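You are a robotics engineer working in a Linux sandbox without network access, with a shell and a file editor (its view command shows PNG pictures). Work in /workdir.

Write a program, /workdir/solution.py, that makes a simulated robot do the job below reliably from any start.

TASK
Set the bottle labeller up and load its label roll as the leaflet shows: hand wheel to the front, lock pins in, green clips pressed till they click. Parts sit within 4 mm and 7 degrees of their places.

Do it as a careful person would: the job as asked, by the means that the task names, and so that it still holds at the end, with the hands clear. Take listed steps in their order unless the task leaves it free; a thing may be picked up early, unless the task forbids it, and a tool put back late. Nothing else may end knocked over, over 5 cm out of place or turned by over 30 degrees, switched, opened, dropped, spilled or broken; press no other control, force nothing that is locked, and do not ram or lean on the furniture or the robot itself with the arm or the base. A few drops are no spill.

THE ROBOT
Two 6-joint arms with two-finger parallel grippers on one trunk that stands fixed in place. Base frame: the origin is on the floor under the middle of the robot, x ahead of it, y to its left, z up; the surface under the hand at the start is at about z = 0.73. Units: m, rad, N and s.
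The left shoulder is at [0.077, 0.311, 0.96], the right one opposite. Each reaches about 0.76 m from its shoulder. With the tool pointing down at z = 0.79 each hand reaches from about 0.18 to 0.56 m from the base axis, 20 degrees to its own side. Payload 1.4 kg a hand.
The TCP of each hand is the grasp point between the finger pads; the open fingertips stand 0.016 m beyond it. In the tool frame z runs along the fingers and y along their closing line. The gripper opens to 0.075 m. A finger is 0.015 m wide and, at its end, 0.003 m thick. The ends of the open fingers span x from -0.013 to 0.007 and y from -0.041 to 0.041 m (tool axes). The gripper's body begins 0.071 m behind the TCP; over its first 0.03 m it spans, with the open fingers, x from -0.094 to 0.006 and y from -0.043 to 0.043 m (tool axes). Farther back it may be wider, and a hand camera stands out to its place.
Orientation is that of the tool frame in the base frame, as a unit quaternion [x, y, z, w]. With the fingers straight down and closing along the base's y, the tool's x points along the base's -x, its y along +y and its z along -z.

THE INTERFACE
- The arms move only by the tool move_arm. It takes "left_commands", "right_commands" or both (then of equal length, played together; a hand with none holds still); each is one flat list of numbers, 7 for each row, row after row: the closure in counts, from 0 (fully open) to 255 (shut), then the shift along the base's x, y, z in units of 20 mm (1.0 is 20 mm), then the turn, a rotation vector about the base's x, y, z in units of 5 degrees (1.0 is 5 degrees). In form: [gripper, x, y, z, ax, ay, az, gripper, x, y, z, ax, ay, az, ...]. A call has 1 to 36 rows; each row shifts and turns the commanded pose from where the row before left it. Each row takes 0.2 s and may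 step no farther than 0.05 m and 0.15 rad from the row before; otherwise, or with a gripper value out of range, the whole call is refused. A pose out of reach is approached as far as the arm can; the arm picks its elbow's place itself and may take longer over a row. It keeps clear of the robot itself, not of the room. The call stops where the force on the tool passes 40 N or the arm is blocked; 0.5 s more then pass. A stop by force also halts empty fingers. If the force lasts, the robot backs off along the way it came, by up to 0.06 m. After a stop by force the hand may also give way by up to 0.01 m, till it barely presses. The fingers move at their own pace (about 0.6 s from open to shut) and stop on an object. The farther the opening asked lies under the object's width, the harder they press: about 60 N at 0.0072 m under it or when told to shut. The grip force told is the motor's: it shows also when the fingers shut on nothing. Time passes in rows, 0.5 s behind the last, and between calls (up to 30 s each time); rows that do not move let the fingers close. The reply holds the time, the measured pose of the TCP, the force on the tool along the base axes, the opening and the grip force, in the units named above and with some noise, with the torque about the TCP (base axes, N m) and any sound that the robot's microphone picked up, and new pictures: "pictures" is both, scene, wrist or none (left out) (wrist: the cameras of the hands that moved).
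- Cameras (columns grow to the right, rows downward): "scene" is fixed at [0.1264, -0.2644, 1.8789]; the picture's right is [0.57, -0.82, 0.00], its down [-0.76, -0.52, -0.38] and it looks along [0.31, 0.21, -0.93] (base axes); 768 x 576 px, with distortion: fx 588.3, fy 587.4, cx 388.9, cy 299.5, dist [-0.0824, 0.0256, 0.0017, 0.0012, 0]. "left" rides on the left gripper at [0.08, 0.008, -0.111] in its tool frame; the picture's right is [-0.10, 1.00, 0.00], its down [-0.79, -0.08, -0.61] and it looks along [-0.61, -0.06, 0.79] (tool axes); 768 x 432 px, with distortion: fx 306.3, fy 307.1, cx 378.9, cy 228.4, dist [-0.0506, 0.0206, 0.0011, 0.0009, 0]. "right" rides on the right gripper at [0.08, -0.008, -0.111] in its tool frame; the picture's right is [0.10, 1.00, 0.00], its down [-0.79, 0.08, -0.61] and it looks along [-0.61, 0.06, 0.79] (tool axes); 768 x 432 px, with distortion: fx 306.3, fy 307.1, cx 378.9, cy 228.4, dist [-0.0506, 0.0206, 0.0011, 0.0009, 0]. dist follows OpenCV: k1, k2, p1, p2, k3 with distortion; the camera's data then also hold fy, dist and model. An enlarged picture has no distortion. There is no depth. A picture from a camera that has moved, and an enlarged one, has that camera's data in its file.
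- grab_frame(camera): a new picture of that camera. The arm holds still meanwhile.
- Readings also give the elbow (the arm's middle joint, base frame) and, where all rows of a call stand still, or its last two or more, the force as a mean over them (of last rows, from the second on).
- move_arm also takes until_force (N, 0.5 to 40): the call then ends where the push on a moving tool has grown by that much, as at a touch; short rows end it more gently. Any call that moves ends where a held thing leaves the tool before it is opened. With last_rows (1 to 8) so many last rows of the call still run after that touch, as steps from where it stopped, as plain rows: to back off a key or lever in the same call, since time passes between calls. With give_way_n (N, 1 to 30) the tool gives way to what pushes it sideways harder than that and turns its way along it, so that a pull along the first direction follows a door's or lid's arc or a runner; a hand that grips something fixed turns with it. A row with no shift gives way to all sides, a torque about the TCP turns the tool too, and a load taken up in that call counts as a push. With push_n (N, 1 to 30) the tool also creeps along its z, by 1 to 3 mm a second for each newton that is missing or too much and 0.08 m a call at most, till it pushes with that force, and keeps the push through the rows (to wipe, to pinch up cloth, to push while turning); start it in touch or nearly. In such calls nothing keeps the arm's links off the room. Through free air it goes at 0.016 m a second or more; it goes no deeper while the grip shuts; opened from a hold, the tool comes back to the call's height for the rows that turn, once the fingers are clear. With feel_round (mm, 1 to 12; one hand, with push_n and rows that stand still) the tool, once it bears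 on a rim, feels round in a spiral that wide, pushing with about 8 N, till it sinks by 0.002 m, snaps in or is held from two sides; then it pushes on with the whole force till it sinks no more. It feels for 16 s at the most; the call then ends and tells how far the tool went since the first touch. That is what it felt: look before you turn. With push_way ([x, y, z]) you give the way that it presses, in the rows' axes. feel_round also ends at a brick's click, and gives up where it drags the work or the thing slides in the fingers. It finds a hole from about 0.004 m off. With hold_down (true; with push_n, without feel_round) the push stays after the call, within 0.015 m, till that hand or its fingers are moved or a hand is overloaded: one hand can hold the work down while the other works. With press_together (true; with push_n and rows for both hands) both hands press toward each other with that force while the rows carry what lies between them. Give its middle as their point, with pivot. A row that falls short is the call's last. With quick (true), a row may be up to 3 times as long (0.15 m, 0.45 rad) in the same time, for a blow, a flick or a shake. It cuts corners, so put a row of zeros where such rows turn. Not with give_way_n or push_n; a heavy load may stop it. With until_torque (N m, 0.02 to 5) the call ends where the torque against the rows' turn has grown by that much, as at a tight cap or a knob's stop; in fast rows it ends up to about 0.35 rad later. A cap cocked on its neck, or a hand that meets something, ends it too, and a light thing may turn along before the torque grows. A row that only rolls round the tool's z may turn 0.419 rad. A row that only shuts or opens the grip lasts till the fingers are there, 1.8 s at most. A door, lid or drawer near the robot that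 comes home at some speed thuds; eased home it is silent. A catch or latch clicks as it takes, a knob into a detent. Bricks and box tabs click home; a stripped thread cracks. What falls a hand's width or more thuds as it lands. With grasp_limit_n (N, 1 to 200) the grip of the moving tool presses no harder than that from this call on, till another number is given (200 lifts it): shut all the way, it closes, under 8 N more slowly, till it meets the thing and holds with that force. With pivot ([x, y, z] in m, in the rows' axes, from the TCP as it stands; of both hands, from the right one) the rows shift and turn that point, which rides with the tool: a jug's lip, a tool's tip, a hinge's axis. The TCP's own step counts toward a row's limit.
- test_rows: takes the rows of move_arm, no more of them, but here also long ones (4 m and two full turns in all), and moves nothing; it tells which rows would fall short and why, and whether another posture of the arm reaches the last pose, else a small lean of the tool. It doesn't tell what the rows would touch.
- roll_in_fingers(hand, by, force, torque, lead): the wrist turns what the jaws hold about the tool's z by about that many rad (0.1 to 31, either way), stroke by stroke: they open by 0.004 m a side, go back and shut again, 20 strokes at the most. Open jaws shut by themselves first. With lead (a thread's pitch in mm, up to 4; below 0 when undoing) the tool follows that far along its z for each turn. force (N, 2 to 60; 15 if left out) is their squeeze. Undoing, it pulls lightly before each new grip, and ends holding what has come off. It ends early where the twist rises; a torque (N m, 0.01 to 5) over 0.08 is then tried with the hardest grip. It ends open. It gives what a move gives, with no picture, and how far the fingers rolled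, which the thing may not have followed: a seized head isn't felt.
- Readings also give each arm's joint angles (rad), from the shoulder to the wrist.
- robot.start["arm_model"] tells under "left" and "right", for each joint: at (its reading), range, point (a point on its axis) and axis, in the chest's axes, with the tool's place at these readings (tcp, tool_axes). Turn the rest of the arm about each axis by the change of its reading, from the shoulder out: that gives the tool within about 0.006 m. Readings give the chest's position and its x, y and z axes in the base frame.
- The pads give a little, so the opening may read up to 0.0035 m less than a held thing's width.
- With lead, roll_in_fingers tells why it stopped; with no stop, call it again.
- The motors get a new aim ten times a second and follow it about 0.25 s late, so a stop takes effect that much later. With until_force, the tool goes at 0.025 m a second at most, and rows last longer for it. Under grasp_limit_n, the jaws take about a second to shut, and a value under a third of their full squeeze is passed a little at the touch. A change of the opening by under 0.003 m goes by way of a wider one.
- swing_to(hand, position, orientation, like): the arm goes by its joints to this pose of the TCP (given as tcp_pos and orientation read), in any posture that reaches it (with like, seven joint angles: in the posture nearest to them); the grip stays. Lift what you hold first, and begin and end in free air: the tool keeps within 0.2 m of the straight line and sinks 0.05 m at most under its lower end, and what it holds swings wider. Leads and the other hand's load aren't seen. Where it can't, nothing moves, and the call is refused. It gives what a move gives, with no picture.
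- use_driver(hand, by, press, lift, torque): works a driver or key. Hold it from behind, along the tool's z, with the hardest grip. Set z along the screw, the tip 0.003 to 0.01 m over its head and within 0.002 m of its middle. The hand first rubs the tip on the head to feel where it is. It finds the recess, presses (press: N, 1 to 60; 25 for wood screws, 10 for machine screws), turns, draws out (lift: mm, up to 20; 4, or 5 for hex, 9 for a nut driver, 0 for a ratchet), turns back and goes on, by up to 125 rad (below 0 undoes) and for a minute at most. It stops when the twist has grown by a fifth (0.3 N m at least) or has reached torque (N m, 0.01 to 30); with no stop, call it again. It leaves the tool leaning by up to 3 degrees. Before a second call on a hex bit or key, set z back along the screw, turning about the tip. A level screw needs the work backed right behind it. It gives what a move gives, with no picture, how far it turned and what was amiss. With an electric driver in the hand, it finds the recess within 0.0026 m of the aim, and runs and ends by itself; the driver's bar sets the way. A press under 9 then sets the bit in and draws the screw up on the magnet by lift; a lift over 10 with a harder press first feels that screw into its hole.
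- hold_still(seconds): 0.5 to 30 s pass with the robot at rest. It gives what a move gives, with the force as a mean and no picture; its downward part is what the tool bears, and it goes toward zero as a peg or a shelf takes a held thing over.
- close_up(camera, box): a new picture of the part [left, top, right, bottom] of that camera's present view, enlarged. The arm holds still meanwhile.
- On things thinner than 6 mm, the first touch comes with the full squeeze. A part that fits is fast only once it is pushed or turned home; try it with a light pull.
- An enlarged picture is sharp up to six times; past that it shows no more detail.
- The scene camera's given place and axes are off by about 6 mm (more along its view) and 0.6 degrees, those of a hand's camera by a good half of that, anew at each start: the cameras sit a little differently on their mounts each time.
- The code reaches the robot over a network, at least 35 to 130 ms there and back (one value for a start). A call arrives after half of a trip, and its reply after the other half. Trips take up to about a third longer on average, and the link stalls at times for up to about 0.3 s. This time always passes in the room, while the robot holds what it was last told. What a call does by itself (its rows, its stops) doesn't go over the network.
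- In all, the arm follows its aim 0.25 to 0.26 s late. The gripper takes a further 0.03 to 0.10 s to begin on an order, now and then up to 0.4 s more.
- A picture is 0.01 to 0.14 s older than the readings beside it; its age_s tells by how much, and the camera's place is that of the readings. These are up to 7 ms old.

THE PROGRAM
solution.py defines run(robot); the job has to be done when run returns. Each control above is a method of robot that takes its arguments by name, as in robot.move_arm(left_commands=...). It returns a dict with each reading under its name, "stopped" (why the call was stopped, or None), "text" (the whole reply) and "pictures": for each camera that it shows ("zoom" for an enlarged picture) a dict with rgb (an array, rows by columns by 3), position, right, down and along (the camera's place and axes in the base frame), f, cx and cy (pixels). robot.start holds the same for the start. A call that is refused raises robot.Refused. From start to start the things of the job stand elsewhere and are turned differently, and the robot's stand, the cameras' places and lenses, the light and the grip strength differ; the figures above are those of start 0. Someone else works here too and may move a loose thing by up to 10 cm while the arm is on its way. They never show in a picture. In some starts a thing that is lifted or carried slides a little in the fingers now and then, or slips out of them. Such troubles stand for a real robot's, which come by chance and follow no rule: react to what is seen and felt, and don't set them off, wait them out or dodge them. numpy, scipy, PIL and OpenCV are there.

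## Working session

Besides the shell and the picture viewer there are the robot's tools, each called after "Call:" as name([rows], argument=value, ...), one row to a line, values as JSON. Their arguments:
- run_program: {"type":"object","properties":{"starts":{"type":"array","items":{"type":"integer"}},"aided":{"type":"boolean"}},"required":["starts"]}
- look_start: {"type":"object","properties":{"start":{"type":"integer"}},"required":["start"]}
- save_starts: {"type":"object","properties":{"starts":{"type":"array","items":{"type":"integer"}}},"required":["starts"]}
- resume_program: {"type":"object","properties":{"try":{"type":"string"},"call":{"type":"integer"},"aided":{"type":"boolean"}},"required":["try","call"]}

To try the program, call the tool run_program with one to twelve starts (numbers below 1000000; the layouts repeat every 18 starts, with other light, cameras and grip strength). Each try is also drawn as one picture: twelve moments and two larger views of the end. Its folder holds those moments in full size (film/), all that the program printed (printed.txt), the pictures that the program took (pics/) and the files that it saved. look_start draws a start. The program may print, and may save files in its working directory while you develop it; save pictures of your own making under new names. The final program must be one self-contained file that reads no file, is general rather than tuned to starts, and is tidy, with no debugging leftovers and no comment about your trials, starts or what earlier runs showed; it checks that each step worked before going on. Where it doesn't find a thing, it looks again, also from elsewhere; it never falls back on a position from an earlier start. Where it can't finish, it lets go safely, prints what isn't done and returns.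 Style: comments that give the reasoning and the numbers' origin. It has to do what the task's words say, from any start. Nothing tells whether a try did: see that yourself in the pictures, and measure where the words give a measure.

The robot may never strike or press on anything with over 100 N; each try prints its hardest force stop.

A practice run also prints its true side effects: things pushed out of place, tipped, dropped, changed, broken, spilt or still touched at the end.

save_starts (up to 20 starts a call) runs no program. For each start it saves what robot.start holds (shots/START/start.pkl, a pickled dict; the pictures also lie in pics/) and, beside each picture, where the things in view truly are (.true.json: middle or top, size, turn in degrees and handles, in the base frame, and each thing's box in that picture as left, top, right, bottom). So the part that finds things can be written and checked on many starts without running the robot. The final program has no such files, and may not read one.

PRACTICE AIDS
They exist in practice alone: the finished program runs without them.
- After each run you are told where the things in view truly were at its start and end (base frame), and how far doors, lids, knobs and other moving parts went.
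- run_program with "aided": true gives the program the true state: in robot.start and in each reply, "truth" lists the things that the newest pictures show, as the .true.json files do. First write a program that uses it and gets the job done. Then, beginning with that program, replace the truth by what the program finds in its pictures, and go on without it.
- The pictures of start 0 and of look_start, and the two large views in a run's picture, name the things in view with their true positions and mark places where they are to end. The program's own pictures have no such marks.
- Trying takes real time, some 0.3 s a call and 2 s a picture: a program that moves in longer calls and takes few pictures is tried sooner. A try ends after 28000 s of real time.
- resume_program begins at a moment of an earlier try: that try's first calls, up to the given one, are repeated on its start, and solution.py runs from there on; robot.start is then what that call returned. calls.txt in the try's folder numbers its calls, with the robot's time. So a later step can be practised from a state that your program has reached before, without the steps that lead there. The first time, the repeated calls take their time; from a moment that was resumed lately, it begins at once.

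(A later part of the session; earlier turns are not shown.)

```bash
cd /workdir; cat src/70_plan.py src/90_job.py
```

```text
# ---------------------------------------------------------------------------------------------
# Choosing a grip that suits both where a part lies and where it goes. Costs are scaled so that 1 is a
# slight drawback, such as 15 degrees of lean; what can't be done costs infinitely much.
# ---------------------------------------------------------------------------------------------

HOVER = 28 * MM         # above a grip, the fingertips are clear of what they are to take
LOOKOUT = 70 * MM       # from here a part and its surroundings are in view
DETOUR = 6              # the cost of laying a part down and taking it anew


class Seat:
    """Where a part goes, and how it gets there. A stage of the way is how far the part is short of its
    goal (mm), how far behind it (mm), and how far its front is tipped up (degrees)."""

    def __init__(self, name, kind, goal, way, clear, mouth, lean=28, stroke=None, sweep=0, slack=2, play=(0, 0),
                 final=True):
        self.name, self.kind, self.goal, self.way = name, kind, goal, way
        self.downward = way[2] < -0.9           # else it goes onto a shaft
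        self.clear = (clear, *mouth[1:])        # from here on, nothing can touch
        self.mouth = mouth                      # here the fit gets tight
        self.lean = lean                        # degrees that the hand had best lean forward
        self.stroke = stroke                    # at this depth it is drawn to so far behind its goal
        self.sweep = sweep                      # mm that it is slid back and forth if it doesn't go in
        self.slack = slack                      # mm that it may be short of its goal when let go
        self.play = np.array(play) * MM         # from where to where behind its goal it is in its place
        self.final = final                      # it is in the labeller

    def at(self, short, behind=0, tip=0):
        return shifted(self.goal @ pose(behind * MM * EX, rot(tip * DEG * EY)), -short * MM * self.way)

    def contains(self, T):
        """Is a part in this pose past the mouth?"""
        offset = (T - self.goal)[:3, 3]
        return -offset @ self.way < self.mouth[0] * MM and np.linalg.norm(np.cross(offset, self.way)) < 6 * MM

    def threads(self, T):
        """Is it on the shaft, so that it can't be lifted?"""
        return not self.downward and self.contains(T)

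    def holds(self, thing):
        """Is the part in its place? The task allows 4 mm and 7 degrees; the rest is for errors of sight."""
        offset = difference(thing.T, upright(self.kind, self.goal, thing.T))
        offset[:3] -= np.clip(offset[:3] @ self.goal[:3, 0], *self.play) * self.goal[:3, 0]
        return bool(np.linalg.norm(offset[:3]) < 3.5 * MM and np.linalg.norm(offset[3:]) < 6 * DEG)


def alikes(kind, T):
    """The poses in which a part looks the same as in this one."""
    turns = [np.eye(3)] if kind.axis is None else [rot(kind.axis * a * DEG) for a in range(0, 360, 12)]
    if kind.axis is not None and abs(T[2, :3] @ kind.axis) < 0.9:
        spoke = EZ if kind.axis is EX else EX
        up = unit(T[2, :3] - (T[2, :3] @ kind.axis) * kind.axis)
        turns = [rot(kind.axis * np.arctan2(np.cross(spoke, up) @ kind.axis, spoke @ up)) @ R for R in turns]
    if kind.reversible:
        turns += [R @ rot(EZ * np.pi) for R in turns]
    return np.array([T @ pose(rotation=R) for R in turns])


def cramp(bench, tools, gap, without):
    """The cost of the lack of room at these poses of the fingers. The room that they need includes a margin,
    so a little less will do if there is no other way."""
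    spare = bench.spare(tools, gap, without) / MM if len(tools) else np.zeros(0)
    return np.where(spare < -2.5, np.inf, 0.05 * np.maximum(3 - spare, 0) ** 2)


def strain(hand, tools, gap, away, without):
    """The cost of being at these poses of the fingers and of backing away from them; infinite if it can't be."""
    cost = np.zeros(len(tools))
    for share in (0, 1, 0.4, 0.12, 0.25) if np.any(away) else (0,):         # the ends rule out the most
        poses = tools.copy()
        poses[:, :3, 3] += share * away
        open_ = np.isfinite(cost)
        cost[open_] += cramp(hand.bench, poses[open_], gap, without)
        open_ = np.isfinite(cost)
        if open_.any():
            # The limits hold for the readings, which differ from the true poses by the drift.
            ideal, _ = hand.chain.inverse(poses[open_])
            error = hand.drift.at(np.median(ideal, axis=0))[0]
            read = poses[open_] @ inv(hand.fingers)
            read[:, :3, :3], read[:, :3, 3] = rot(-error[3:]) @ read[:, :3, :3], read[:, :3, 3] - error[:3]
            q, room = hand.chain.inverse(read, ideal)
            elbow = np.minimum(q[:, 2], ideal[:, 2] + 0.15)
            cost[open_] += np.where(room < 0.1, np.inf, 8 * np.maximum(0.3 - room, 0)
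                                    + 15 * np.maximum(Chain.EASY - elbow, 0) ** 2)
    return cost


@lru_cache(maxsize=None)
def grips(kind):
    """Poses of the fingers in a part's frame, and a cost for each."""
    rows = []
    for rank, hold in enumerate(kind.holds):
        for lean in range(0, 71, 5):
            R = rot(-EY * lean * DEG) @ DOWN
            rows.append((pose(hold - R @ PAD, R), 0.4 * rank))
    # A part that has fallen over is taken from any side, with the fingertips as deep as the floor allows.
    points = hand_points(round(kind.width / MM) + 1)[0]
    for face, facing, lean in product(kind.faces, (0, np.pi), range(0, 360, 5)):
        R = rot(EZ * facing) @ rot(-EY * lean * DEG) @ DOWN
        tip = face.mean(1) + np.clip(R[:, 2] / 0.35, -1, 1) * (np.ptp(face, axis=1) - TIP_WIDTH * np.abs(R[:, 0])) / 2
        T = pose(tip - R @ TIP, R)
        if kind.shape.distance(apply(T, points)).min() > 0:
            rows.append((T, 3))
    return [np.array(column) for column in zip(*rows)]


def slant(tools):
    """The cost of taking something with the fingers in these poses. Best is a level closing line; a hand that
    leans more than 60 degrees comes too low with its camera."""
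    slope, upward = tools[..., 2, 1], tools[..., 2, 2]
    return np.where((np.abs(slope) > 0.65) | (upward > -0.49), np.inf, (slope / 0.3) ** 2)


def taking(hand, thing, tools):
    """The cost of coming to a part with the fingers in these poses, and of closing them."""
    kind = thing.kind
    cost = strain(hand, tools, kind.width + 2 * kind.clearance, LOOKOUT * retreat(tools), [thing])
    cost[np.isfinite(cost)] += cramp(hand.bench, tools[np.isfinite(cost)], kind.width, [thing])
    for miss in hand.bench.misses:      # within 4 mm and 8 degrees of a grip that failed
        cost += 2 * (np.abs((tools - miss)[:, :3] / (0.14, 0.14, 0.14, 4 * MM)).max((1, 2)) < 1)
    return cost


def leaning(seat, holds):
    """The cost of the lean that the hand has at the seat with these grips."""
    tools = seat.goal @ holds
    lean = np.arctan2(-tools[:, 2, 0], -tools[:, 2, 2]) / DEG
    if seat.final:      # the labeller is within reach only for a hand that points away from the robot
        forward = (0 <= lean.round()) & (lean < 76) & (holds[:, 1, 1] > 0)
        return np.where(forward, ((lean - seat.lean) / 15) ** 2, np.inf)
    return slant(tools) + ((lean - seat.lean) / 30) ** 2


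def seating(hand, thing, seat, holds):
    """The cost of the way into the seat with these grips."""
    gap, back = thing.kind.width + 4 * MM, -(seat.clear[0] - seat.mouth[0] + 10) * MM * seat.way
    return (0.5 * strain(hand, seat.at(3) @ holds, gap, 0, [thing])
            + strain(hand, seat.at(*seat.mouth) @ holds, gap, back, [thing]))


def plan(hand, thing, seat, limit=np.inf):
    """The best grip for taking the thing and bringing it into the seat: its cost, the thing's pose as the
    hand is to take it, and the fingers' pose in that."""
    (holds, cost), poses = grips(thing.kind), alikes(thing.kind, thing.T)
    tools = poses[:, None] @ holds
    cost = cost + leaning(seat, holds) + slant(tools)
    priced, best = np.zeros(len(holds), bool), (np.inf, None, None)
    while cost.min() < min(best[0], limit):         # the most promising ones first
        pose_at, hold_at = np.unravel_index(np.argsort(cost, axis=None)[:16], cost.shape)
        new = np.unique(hold_at[~priced[hold_at]])
        if len(new):
            cost[:, new] += seating(hand, thing, seat, holds[new])
            priced[new] = True
            continue
        total = cost[pose_at, hold_at] + taking(hand, thing, tools[pose_at, hold_at])
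        cost[pose_at, hold_at], k = np.inf, total.argmin()
        if total[k] < best[0]:
            best = total[k], poses[pose_at[k]], holds[hold_at[k]]
    return best


def detours(hands, thing, seat, places):
    """For each place, the cost of bringing the thing there and on into the seat, directly or by one more place."""
    holds, extra = grips(thing.kind)
    tools = np.array([alikes(thing.kind, T)[:, None] @ holds for T in (thing.T, *(place.goal for place in places))])
    tried, suited = slant(tools) < 0.01, np.isfinite(leaning(seat, holds))
    tried[0] = np.isfinite(slant(tools[0]))
    onward, between = [], []
    for hand in hands:
        there, finish = np.full(tried.shape, np.inf), leaning(seat, holds)
        there[tried] = slant(tools[tried]) + taking(hand, thing, tools[tried])
        finish[suited] += seating(hand, thing, seat, holds[suited])
        taken = there.min(1) + extra                # by pose and grip
        onward.append((taken[1:] + finish).min(1))
        between.append((taken[:, None] + there[1:, 0]).min(2) + DETOUR)
    onward, between = np.min(onward, axis=0), np.min(between, axis=0)
    return between[0] + np.minimum(onward, (between[1:] + onward).min(1))


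def resting_place(kind, T):
    """A seat that is only a place to lay a part down. What can't be taken lying has to get into its holder."""
    return Seat('place for the ' + kind.name, kind, T, -EZ, kind.lift / MM + 12, (kind.lift / MM - 6, 0, 0), 15,
                slack=13 if kind.lays else 4, final=False)


def seats(base):
    """The leaflet's steps 2 to 9, in its order."""
    def seat(name, kind, place, way, *stages, **options):
        return Seat(name, kind, base @ pose(np.array(place) * MM), base[:3, :3] @ way, *stages, **options)

    def in_notch(notch, above):
        return 0, SOCKET_Y + notch[0], PLATE_TOP - notch[2] + above

    def on_shaft(name, kind, y, x, **options):
        depth = x + kind.shape.half[0] / MM - SHAFT_END
        return seat(name, kind, (x, y, SHAFT_Z), EX, depth + 10, (depth - 2, 0, 0), **options)

    # A mouth lies at the depth of its socket, notch or hole, and the clear stage above all that is near.
    # The peel plate has 1 mm of play between the side plates, and a clip has 0.5 mm on one. So they go in
    # tipped and too far back, and are drawn forward until they drop. The side plates rock by 4 mm,
    # which a stroke has to outdo. The fingers meet the wall before the inner disc does: the roll pushes it on.
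    # The peel plate's height is seen only roughly, and it is either home or 12 mm short. A pin that is half
    # way in drops the rest.
    left, right = SHAFTS
    sides = (('rear', SOCKET_X), ('front', -SOCKET_X))
    return [
        *(seat(side + ' side plate', PLATE, (x, SOCKET_Y, DECK + 27.5), -EZ, 22, (13.3, 0, 0), sweep=6)
          for side, x in sides),
        seat('black roller', BLACK_ROLLER, in_notch(BLACK_NOTCH, AXLE), -EZ, 36, (18.5, 0.3, -1.5), sweep=10),
        seat('orange roller', ORANGE_ROLLER, in_notch(ORANGE_NOTCH, AXLE), -EZ, 42, (18.5, 0.3, -1.5), sweep=10),
        seat('peel plate', PEEL, in_notch(PEEL_NOTCH, -PEEL_EAR), -EZ, 42, (27, 4, -5), 25, stroke=(6, -7), sweep=9,
             slack=5),
        *(seat(side + ' clip', CLIP, (x, SOCKET_Y + KEY_NOTCH[0], PLATE_TOP + 1.5), -EZ, 17,
               (6, 3 * np.sign(x), 6 * np.sign(x)), stroke=(6, -7 * np.sign(x)), sweep=7, slack=2.5, play=(-2, 2))
          for side, x in sides),
        on_shaft('inner disc', DISC, left, WALL - 4, lean=40, slack=12, play=(-12, 0)),
        on_shaft('label roll', ROLL, left, WALL - 28),
        on_shaft('spool', SPOOL, right, WALL - 28),
        on_shaft('outer disc', DISC, left, WALL - 52),
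        *(seat(side + ' lock pin', PIN, (PIN_X, y, SHAFT_Z + SHAFT_RADIUS + 4.3), -EZ, 35, (24.5, 0, 0), sweep=7,
               slack=12)
          for side, y in (('left', left), ('right', right)))]
# ---------------------------------------------------------------------------------------------
# The job
# ---------------------------------------------------------------------------------------------

class Job:
    """The steps in their order, and what to do when one goes wrong."""
    # Places to look at the table from: x, y toward the hand's own side, and the lean in degrees. The
    # first is also where a hand waits. The later ones see behind what hides things from the first two.
    LOOKOUTS = ((0.27, 0.4, 19), (0.27, 0.14, 19), (0.3, 0.28, 3), (0.42, 0.42, 12), (0.4, 0.16, 15), (0.38, 0.02, 15),
                (0.3, 0.58, 15))
    TRIES = 10       # for each step

    def __init__(self, robot):
        self.bench = Bench()
        self.hands = [Hand(robot, side, self.bench) for side in ('right', 'left')]
        self.busy = None        # the hand that is not at its waiting place

    def go(self, hand, lookout):
        """From 23 cm up, a picture takes in a whole board."""
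        x, y, lean = lookout
        hand.travel(pose((x, y if hand.side == 'left' else -y, TABLE + 0.23), rot(-EY * lean * DEG) @ DOWN))

    def use(self, hand):
        """Only one hand works at a time."""
        if self.busy not in (None, hand):
            self.go(self.busy, self.LOOKOUTS[0])
        self.busy = hand

    def views(self, hands):
        """From one lookout after the other."""
        for lookouts in (self.LOOKOUTS[:2], self.LOOKOUTS[2:]):
            for hand in hands:
                self.use(hand)
                hand.closure = 0
                for lookout in lookouts:
                    self.go(hand, lookout)
                    yield hand, hand.view()

    def find_labeller(self):
        """Each hand's camera is off by some degrees. The labeller stands level on the table, at the place
        for which those errors are the likeliest."""
        shape, sightings = base_shape(), []
        rests = [pose(rotation=rot(EZ * yaw * DEG)) for yaw in range(-24, 25, 6)]
        for hand, view in self.views(self.hands):
            seen = view.locate(shape, rests, grid((0.35, 0.7), (-0.3, 0.3), 0.012), spread((12, 12, 20), 4), blur=7)
            if seen is not None:
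                sightings.append((hand, hand.q, hand.T, inv(seen) @ hand.T))
            if len(sightings) >= 4:
                break
        if len(sightings) < 2:
            raise Mishap('the labeller was not found')

        def base(place):
            return pose((*place[:2], TABLE), rot(EZ * place[2]))

        def errors(place):
            return np.concatenate([np.linalg.solve(np.linalg.cholesky(hand.drift.at(q)[1]),
                                                   difference(base(place) @ tool, read))
                                   for hand, q, read, tool in sightings])

        self.bench.base = Body(shape, base(least_squares(errors, (0.5, 0, 0)).x))
        note('BASE', self.bench.base.T[:3, 3] / MM, rotvec(self.bench.base.T[:3, :3]) / DEG)
        for hand, q, read, tool in sightings:
            hand.drift.add(q, difference(self.bench.base.T @ tool, read), spread(1.5, 0.3))

    def search(self, kinds):
        """Look round until the boards and all parts of these kinds are found."""
        bench = self.bench
        for hand, view in self.views(sorted(self.hands, key=lambda hand: hand is not self.busy)):
            if hand.bearings(view, bench.landmarks()):
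                bench.find_boards(view)
                hand.find_parts(view, kinds)
            if not bench.missing_boards() and not set(kinds) & set(bench.missing()):
                break

    def loose(self, kind):
        return [thing for thing in self.bench.things if thing.kind is kind and not thing.fitted]

    def choose(self, seat, things):
        """The hand and the part for which the step is the easiest, and its cost."""
        best = np.inf, None, None
        for hand in sorted(self.hands, key=lambda hand: abs(hand.chain.point[0, 1] - seat.goal[1, 3])):
            for thing in things:
                # The hand looks and reaches in from the front, so the part in front goes first.
                extra = 20 * (thing.T[0, 3] - min(other.T[0, 3] for other in things)) + 0.5 * (hand is not self.busy)
                cost = plan(hand, thing, seat, best[0] - extra)[0] + extra
                best = min(best, (cost, hand, thing), key=lambda way: way[0])
        return best

    def detour(self, seat, thing):
        """A free place where a part can be laid down turned, to be taken anew."""
        kind, ways = thing.kind, []
        for spot in self.bench.free_spots(thing):
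            places = [resting_place(kind, shifted(kind.rest(up, yaw), spot))
                      for up in kind.lays for yaw in range(0, 30 if up is kind.axis else 360, 30)]
            places = [place for place in places if self.bench.has_room(thing, place.goal)]
            ways += zip(detours(self.hands, thing, seat, places), places) if places else []
            if any(cost < 4 * DETOUR for cost, _ in ways):
                break
        for cost, place in sorted(ways, key=lambda way: way[0])[:5]:
            first, hand, _ = self.choose(place, [thing])
            if np.isfinite(cost + first):
                return cost, hand, thing, place
        return np.inf, None, None, None

    def route(self, seat):
        """Which hand takes which part where. A part for which no grip suits its seat makes a detour."""
        things = self.loose(seat.kind)
        # Of two alike, the one that is in the seat or has fallen onto the labeller would hinder the other.
        things = ([thing for thing in things if seat.contains(thing.T)]
                  or [thing for thing in things if self.bench.lies_on(thing, self.bench.base)] or things)
        way = *self.choose(seat, things), seat
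        if way[0] > 3 * DETOUR and not any(seat.threads(thing.T) for thing in things):
            way = min(way, *(self.detour(seat, thing) for thing in things), key=lambda way: way[0])
        note('route', seat.name, way[0], way[1] and way[1].side, way[3] and way[3].name)
        if not np.isfinite(way[0]):
            for thing in things:        # it may have been seen wrongly, so it is looked for again
                self.bench.lose(thing)
            raise Mishap('the %s lies so that no hand can take it' % seat.kind.name)
        return way[1:]

    def recover(self):
        """Get clear of whatever the hand is at, and lay back what it holds."""
        hand = self.busy
        if hand.held and self.bench.seat.threads(hand.tool() @ hand.hold):
            hand.held.T = hand.tool() @ hand.hold
            hand.let_go()
        elif hand.T[2, 3] < TABLE + 0.15:
            hand.back_off(30 * MM)
        if hand.held:
            put_back(hand)

    def attempt(self, name, step):
        """Try a step until it says that it is done, and set things right after each mishap."""
        troubled = False
        for _ in range(self.TRIES):
            try:
                if troubled:
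                    self.recover()
                troubled = False
                if step():
                    return True
            except Mishap as mishap:
                print('%s: %s' % (name, mishap))
                note('MISHAP', name, mishap)
                checkpoint('m_' + name, self)
                troubled = True
        return False

    def survey(self):
        for hand in self.hands:
            self.busy = hand
            self.go(hand, self.LOOKOUTS[0])
        self.find_labeller()
        self.search(KINDS)
        return True

    def bring(self, hand, thing, place):
        """A part that turns out to be in its place already is left alone."""
        self.use(hand)
        grip = approach(hand, thing, place)
        if not place.holds(thing):
            take(hand, thing, grip)
            checkpoint('t_' + place.name, self)
            Fitting(hand, place).run()

    def make_way(self, seat, later):
        """What lies close to the labeller may be out of reach once the seat is filled. It is moved first."""
        bench, goals = self.bench, {step.kind: step for step in later[::-1] if step.kind is not seat.kind}
        for thing in list(bench.things):
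            if thing.kind in goals and not thing.fitted and np.linalg.norm((thing.T - seat.goal)[:3, 3]) < 0.2:
                goal = goals[thing.kind]
                bench.things.append(Thing(seat.kind, seat.goal))
                then = self.choose(goal, [thing])[0]
                bench.things.pop()
                note('make way', seat.name, thing.kind.name, then)
                if then > DETOUR and then > self.choose(goal, [thing])[0] + DETOUR / 2:
                    cost, *way = self.detour(goal, thing)
                    if np.isfinite(cost):
                        self.bring(*way)
        return True

    def fill(self, seat):
        """Returns whether the seat is filled; after a detour it isn't yet."""
        if seat.kind in self.bench.missing() or not self.loose(seat.kind):
            self.search([seat.kind])
        if not self.loose(seat.kind):
            raise Mishap('the %s was not found' % seat.kind.name)
        hand, thing, place = self.route(seat)
        self.bring(hand, thing, place)
        if place is seat:
            confirm(hand, thing, seat)
        return place is seat

    def leave(self):
        """End with the hands empty and clear."""
        if self.busy.held:
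            self.recover()
        self.go(self.busy, self.LOOKOUTS[0])
        return True

    def run(self):
        if self.attempt('looking round', self.survey):
            checkpoint('survey', self)
            self.assemble(seats(self.bench.base.T))
        else:
            print('Nothing is done.')
        self.attempt('leaving', self.leave)

    def assemble(self, steps):
        for k, seat in enumerate(steps):
            self.bench.seat = seat
            for hand in self.hands:
                hand.snapped = False
            self.attempt('making way', lambda: self.make_way(seat, steps[k + 1:]))
            if not self.attempt(seat.name, lambda: self.fill(seat)):
                print('Not done: %s.' % ', '.join(step.name for step in steps[k:]))
                break
            checkpoint('p_' + seat.name, self)


def run(robot):
    Job(robot).run()
```

```bash
cd /workdir; cat src/80_work.py
```

```text
# ---------------------------------------------------------------------------------------------
# Taking a part and fitting it
# ---------------------------------------------------------------------------------------------

def sight(hand, thing, doubt, neighbours=False):
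    """Look at a lying part and correct its pose. What is no longer there is struck off and looked for."""
    bench = hand.bench
    view = hand.view(box_of(thing.shape, thing.T))
    hand.find_fingers(view)
    if hand.bearings(view, bench.landmarks()):
        bench.follow_boards(view)
    elif not hand.bearings(view, [thing]):
        doubt = doubt + hand.drift.at(hand.q)[1]
    there = bench.inspect(view, thing, doubt)
    snap(view, [thing], bench)
    if not there:
        bench.lose(thing)
    for other in list(bench.things) if neighbours else ():
        if other is not thing and not other.fitted and np.linalg.norm(other.T[:3, 3] - thing.T[:3, 3]) < 0.12:
            if bench.inspect(view, other, spread(3, 2), least=0.5, seen=0.7) == 0:
                bench.lose(other)
                hand.find_parts(view, [other.kind])
    if not there:
        hand.find_parts(view, [thing.kind])
        raise Mishap('the %s is not where it was' % thing.kind.name)


def over(hand, thing, grip, height):
    """The tool's pose so far back from a grip."""
    tool = thing.T @ grip @ inv(hand.fingers)
    return shifted(tool, height * retreat(tool))


def approach(hand, thing, seat):
    """Bring the open fingers over the part, for a grip that suits the seat. Returns that grip."""
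    kind = thing.kind

    def go(height):
        cost, T, grip = plan(hand, thing, seat)
        if not np.isfinite(cost):
            raise Mishap('the %s lies so that it can\'t be taken for its place' % kind.name)
        note('plan', cost, np.arctan2(grip[0, 2], -grip[2, 2]) / DEG)
        thing.T = T
        hand.travel(over(hand, thing, grip, height))
        return grip

    hand.closure = hand.closure_for(kind.width + 2 * kind.clearance)
    go(LOOKOUT)
    sight(hand, thing, spread(6, 4), neighbours=True)
    for _ in range(3):      # a closer look may call for another grip
        grip = go(HOVER)
        sight(hand, thing, spread(2.5, 2))
        if np.linalg.norm(difference(hand.tool(), over(hand, thing, grip, HOVER)) * Chain.LEVER) < 0.02:
            return grip
    raise Mishap('the %s looks different each time' % kind.name)


def take(hand, thing, grip):
    """Grip the part and lift it, unless it is on its shaft already."""
    kind = thing.kind

    def close_in(height, bounds):
        tool = over(hand, thing, grip, height)
        hand.glide(tool)
        hand.settle(hand.posture(tool, hand.q)[0], spread_at(tool, apply(tool, PAD), bounds, 1, thing.T[:3, :3]))
        note('close in', difference(hand.tool(), tool) / np.repeat([MM, DEG], 3))
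        miss = np.linalg.norm(apply(hand.tool(), PAD) - apply(tool, PAD))
        if miss > 7 * MM:       # half a finger's width
            raise Mishap('the fingers did not get round the %s' % kind.name)
        return miss

    hand.bench.misses.append(thing.T @ grip)        # unless it succeeds
    close_in(HOVER, (3, 1.2, 6))
    if close_in(0, (1.8, 1.2, 1.2)) > 2.3 * MM:
        # A finger may have landed on a holder beside the part. Less open, it slips in between.
        hand.open_to(kind.width + 2 * MM)
        close_in(0, (1.8, 2, 1.2))
    hold = inv(hand.tool()) @ thing.T
    hand.open_to(0, 4)
    note('gap', hand.gap / MM, hand.reply[hand.side + '_gripper_force'])
    if not -4 * MM < hand.gap - kind.width < 2 * MM:        # the pads give by up to 3.5 mm
        hand.open_to(kind.width + 2 * kind.clearance)
        raise Mishap('the fingers missed the %s' % kind.name)
    hand.bench.misses.pop()
    # The pads square the part up and centre it; along them it stays as it was.
    slip = difference(inv(hand.fingers) @ hold @ grip, np.eye(4)) * (1, 0, 1, 0, 1, 0)
    hand.held, hand.hold, hand.grip = thing, hand.fingers @ twist(slip, np.zeros(3)) @ inv(grip), grip
    hand.unladen, hand.taken_at = hand.sag.copy(), hand.tool()
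    if not hand.bench.seat.threads(thing.T):
        hand.glide(shifted(hand.tool(), kind.lift * EZ))
        hand.back_off(35 * MM)
    view = hand.view(box_of(thing.shape, hand.tool() @ hand.hold))
    # The peel plate is seen edge on, so that farther forward and higher up look alike. Its height was known.
    hand.find_held(view, spread((4, 1, 0.7), (1, 0.3, 1)) if kind is PEEL else spread(2, (3, 1.5, 3)))
    snap(view, [thing.at(view.camera @ inv(hand.mount) @ hand.hold)], hand.bench)


def put_back(hand):
    """Lay a part down where it was taken. If it can't be guided there by sight, let it go just above."""
    thing = hand.held
    try:
        Fitting(hand, resting_place(thing.kind, thing.T)).run()
    except Mishap:
        if hand.held:
            hand.travel(shifted(hand.taken_at, (thing.kind.lift + 20 * MM) * EZ))
            hand.glide(shifted(hand.taken_at, 6 * MM * EZ))
            hand.let_go()


class Fitting:
    """The moves that bring a held part into its seat."""

    def __init__(self, hand, seat):
        self.hand, self.seat, self.thing = hand, seat, hand.held
        self.axes = seat.goal[:3, :3]

    def tool(self, stage):
        """The tool's pose that holds the part at this stage."""
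        hand, T = self.hand, self.seat.at(*stage)
        return upright(self.thing.kind, T, T @ hand.grip @ inv(hand.fingers) @ hand.hold) @ inv(hand.hold)

    def posture(self, stage):
        return self.hand.posture(self.tool(stage), self.hand.q)[0]

    def nose(self):
        """The middle of the part's leading end."""
        return apply(self.hand.tool() @ self.hand.hold, self.thing.shape.half * (self.axes.T @ self.seat.way))

    def offset(self):
        """From the goal to the part, in the goal's axes."""
        T = self.hand.tool() @ self.hand.hold
        return np.kron(np.eye(2), self.axes.T) @ difference(T, upright(self.thing.kind, self.seat.goal, T))

    def short(self):
        """How many mm the part has yet to go."""
        return -self.offset()[:3] @ self.axes.T @ self.seat.way / MM

    def report(self, what):
        note(what, self.offset() / np.repeat([MM, DEG], 3))

    def look(self, doubt):
        """At the held part, and at what it is to go to."""
        hand, thing, bench = self.hand, self.thing, self.hand.bench
        here, there = hand.tool() @ hand.hold, self.seat.at(*self.seat.mouth)
        view = hand.view(np.vstack([box_of(thing.shape, here), box_of(thing.shape, there)]))
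        if thing.kind is PEEL:      # if it has slid since it was lifted, then downward and not lengthwise
            doubt = narrowed(doubt, spread((0.5, 50, 50), 50))
        hand.find_held(view, doubt)
        hand.bearings(view, bench.labeller() if self.seat.final else bench.landmarks())
        snap(view, [thing.at(view.camera @ inv(hand.mount) @ hand.hold)], hand.bench)
        check(hand, hand.tool() @ hand.hold, thing.kind)

    def line_up(self):
        """Come to rest just before the mouth. If the way is down, then on the arc along which the shoulder
        alone swings the part in. The bounds are what the chamfers, 1.5 mm at the notches and 3 mm at the
        shafts, leave once the errors of sight are taken off."""
        hand, seat = self.hand, self.seat
        for turn in range(4):
            self.look(spread(2.5, 3) if turn == 0 else spread(0.7, 0.7))
            if self.seat.downward:
                swing = np.eye(6)[1] / -hand.J[2, 1]
                bounds = spread_at(hand.tool(), self.nose(), (0.7, 0.8, 0.8), (1, 1.5, 0.45), self.axes)
                bounds += np.outer(hand.J @ swing, hand.J @ swing) * (2 * MM) ** 2
                target = self.posture(seat.mouth) - 5 * MM * swing
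            else:
                bounds = spread_at(hand.tool(), self.nose(), (2.5, 1.2, 1.2), (3, 1.2, 1), self.axes)
                target = self.posture((seat.mouth[0] + 5, 0, 0))
            miss = hand.J @ (target - hand.q)
            self.report('line up')
            if miss @ np.linalg.solve(bounds, miss) < (2 if seat.final else 12):
                break
            hand.settle(target, bounds)

    def engage(self):
        """Only the shoulder moves, in small steps, so that the other joints stay as they were set."""
        hand = self.hand
        aim = hand.q + hand.sag
        aim[1] += hand.BAND[1]
        for _ in range(10):
            if self.short() < self.seat.mouth[0] - 2.5 or (aim - hand.q - hand.sag)[1] > hand.BAND[1] + 0.025:
                break
            aim[1] += 0.007         # about 3 mm at the hand
            hand.play([aim])
        self.report('engaged')

    def shove(self, stage, force, rows=4, drag=np.zeros(3)):
        """To a stage, 3 mm a row, pushing with so many newtons."""
        hand = self.hand
        end = self.posture(stage)
        rows = max(int(np.linalg.norm(hand.J[:3] @ (end - hand.q)) / (3 * MM)), rows)
        hand.shove(np.linspace(hand.q, end, rows), force * self.seat.way + drag, self.nose())
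        self.report('shoved %.0f %.0f %.0f %.1f' % (*stage, force))

    def advance(self, stage):
        """Go on in short shoves, so that the force stays low if the part is blocked. Did it get there?"""
        stuck, step = 0, 8
        for _ in range(12):
            before = self.short()
            if before < stage[0] + 1 or stuck == 2:
                break
            self.shove((max(before - step, stage[0]), *stage[1:]), 1.5 + 1.5 * stuck)
            stuck = stuck + 1 if before - self.short() < 2 else 0
            step = 8 if stuck or self.seat.downward else 25
        return self.short() < stage[0] + self.seat.slack

    def slide(self, behind, tip):
        """Sideways under a light push, so that the part drops in where it can. Friction holds the soft wrist
        back by 5 mm for each newton, so what is missing is made up for by more drag."""
        level, drag = self.short(), np.zeros(3)
        side = np.sign(behind * MM - self.offset()[0])
        for _ in range(5):
            self.shove((max(level - 2, 0), behind, tip), 0.5, 8, drag)
            miss = (np.array([behind, 0, 0]) - self.offset()[:3] / MM) * (1, 1, 0)
            if side * miss[0] < 2 or self.short() < level - 2.5:
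                break
            drag += self.axes @ np.clip(miss / 4, -1.5, 1.5)

    def push(self):
        """From the mouth to the goal; if the part is blocked, feel for the way to either side."""
        seat = self.seat
        _, behind, tip = seat.mouth
        if seat.stroke:
            self.advance((seat.stroke[0], behind, tip))
            self.slide(seat.stroke[1], tip)
        for side in (-1, 1, 0):
            if self.advance((0, 0, 0)) or not seat.sweep * side:
                break
            self.slide(seat.sweep * side, 0)
        if seat.final and self.short() < seat.slack + 1.5:
            # The links give by 2 mm before the readings show it, so push on a little.
            self.shove((max(self.short() - 3, -2), 0, 0), 4 if seat.kind is CLIP else 2)
        self.hand.relax()

    def seated(self):
        """Is it deep enough, and no farther aside than the rocking plates and the soft wrist let it be?"""
        self.look(spread(1.5, 3))
        self.report('seen')
        aside = np.linalg.norm(np.cross(self.offset()[:3] / MM, self.axes.T @ self.seat.way))
        allowed = 10 if not self.seat.final else 6.5 if self.seat.kind is CLIP else 4.5
        return aside < allowed and self.short() < self.seat.slack + 1.5

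    def withdraw(self):
        self.hand.glide(shifted(self.hand.tool(), min(self.short() - self.seat.clear[0], 0) * MM * self.seat.way))

    def attempt(self):
        """Bring the part in, or else back out again."""
        hand, seated = self.hand, False
        hand.glide(self.tool(self.seat.clear))
        try:
            self.line_up()
            if self.seat.downward:
                self.engage()
            self.push()
            seated = hand.snapped or self.seated()
        finally:
            if hand.held and not seated:
                self.withdraw()
        return seated

    def run(self):
        """Carry the part there, bring it in, let go and look at where it has stayed."""
        hand, seat, thing = self.hand, self.seat, self.thing
        if seat.threads(hand.tool() @ hand.hold):
            self.push()
        else:
            hand.travel(self.tool((seat.clear[0] + 15, *seat.clear[1:])))
            self.look(spread(3.5, 3))       # on the way it may have slid in the fingers
            if not any(self.attempt() for _ in range(5)):
                raise Mishap('the %s does not go in' % thing.kind.name)
        hand.let_go()
        thing.T = seat.goal
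        sight(hand, thing, spread(3, 3))
        note('FINAL', seat.name, difference(thing.T, upright(thing.kind, seat.goal, thing.T)) / np.repeat([MM, DEG], 3))


def confirm(hand, thing, seat):
    """Check that a part sits in its place. The fingers that hold a clip meet the plate before it snaps, so it
    is pressed afterwards; until it has snapped it stands a millimetre proud."""
    for _ in range(3 if thing.kind is CLIP else 0):
        if seat.holds(thing) and not hand.snapped:
            press(hand, thing)
    proud = thing.kind is CLIP and (thing.T - seat.goal)[2, 3] > 0.5 * MM
    if not hand.snapped and (proud or not seat.holds(thing)):
        raise Mishap('the %s did not stay in its place' % thing.kind.name)
    thing.T, thing.fitted = seat.goal, True


def press(hand, thing):
    """Press a part home from above with the shut fingertips, till it snaps."""
    axes = hand.bench.base.T[:3, :3]
    R = axes @ rot(-EY * 25 * DEG) @ DOWN
    tip = apply(hand.fingers, TIP + TIP_WIDTH / 2 * EX)        # the lowest corner at this lean
    top = apply(thing.T, (0, 0, thing.shape.middle[2] + thing.shape.half[2]))

    def above(height):
        return pose(top + height * EZ - R @ tip, R)

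    hand.closure = 255
    hand.glide(above(22 * MM))
    hand.bearings(hand.view(box_of(thing.shape, thing.T)), hand.bench.labeller())
    hand.glide(above(5 * MM))
    hand.settle(hand.posture(above(5 * MM), hand.q)[0], spread_at(above(0), top, (1.2, 3, 2), 3, axes))
    for force in (1.5, 4, 8, 14):       # a clip that sits squarely snaps at about 3 N
        hand.shove(np.linspace(hand.q, hand.posture(above(-1 * MM), hand.q)[0], 4), -force * EZ, top, shake=0)
        note('press', force, hand.reply[hand.side + '_force'], (apply(hand.tool(), tip) - top) / MM)
        if hand.snapped:
            break
    hand.play(np.linspace(hand.aim, hand.q + hand.sag, 4))
    hand.glide(above(30 * MM))
    sight(hand, thing, spread(2.5, 3))
    note('PRESSED', hand.snapped, thing.T[:3, 3] / MM)
```

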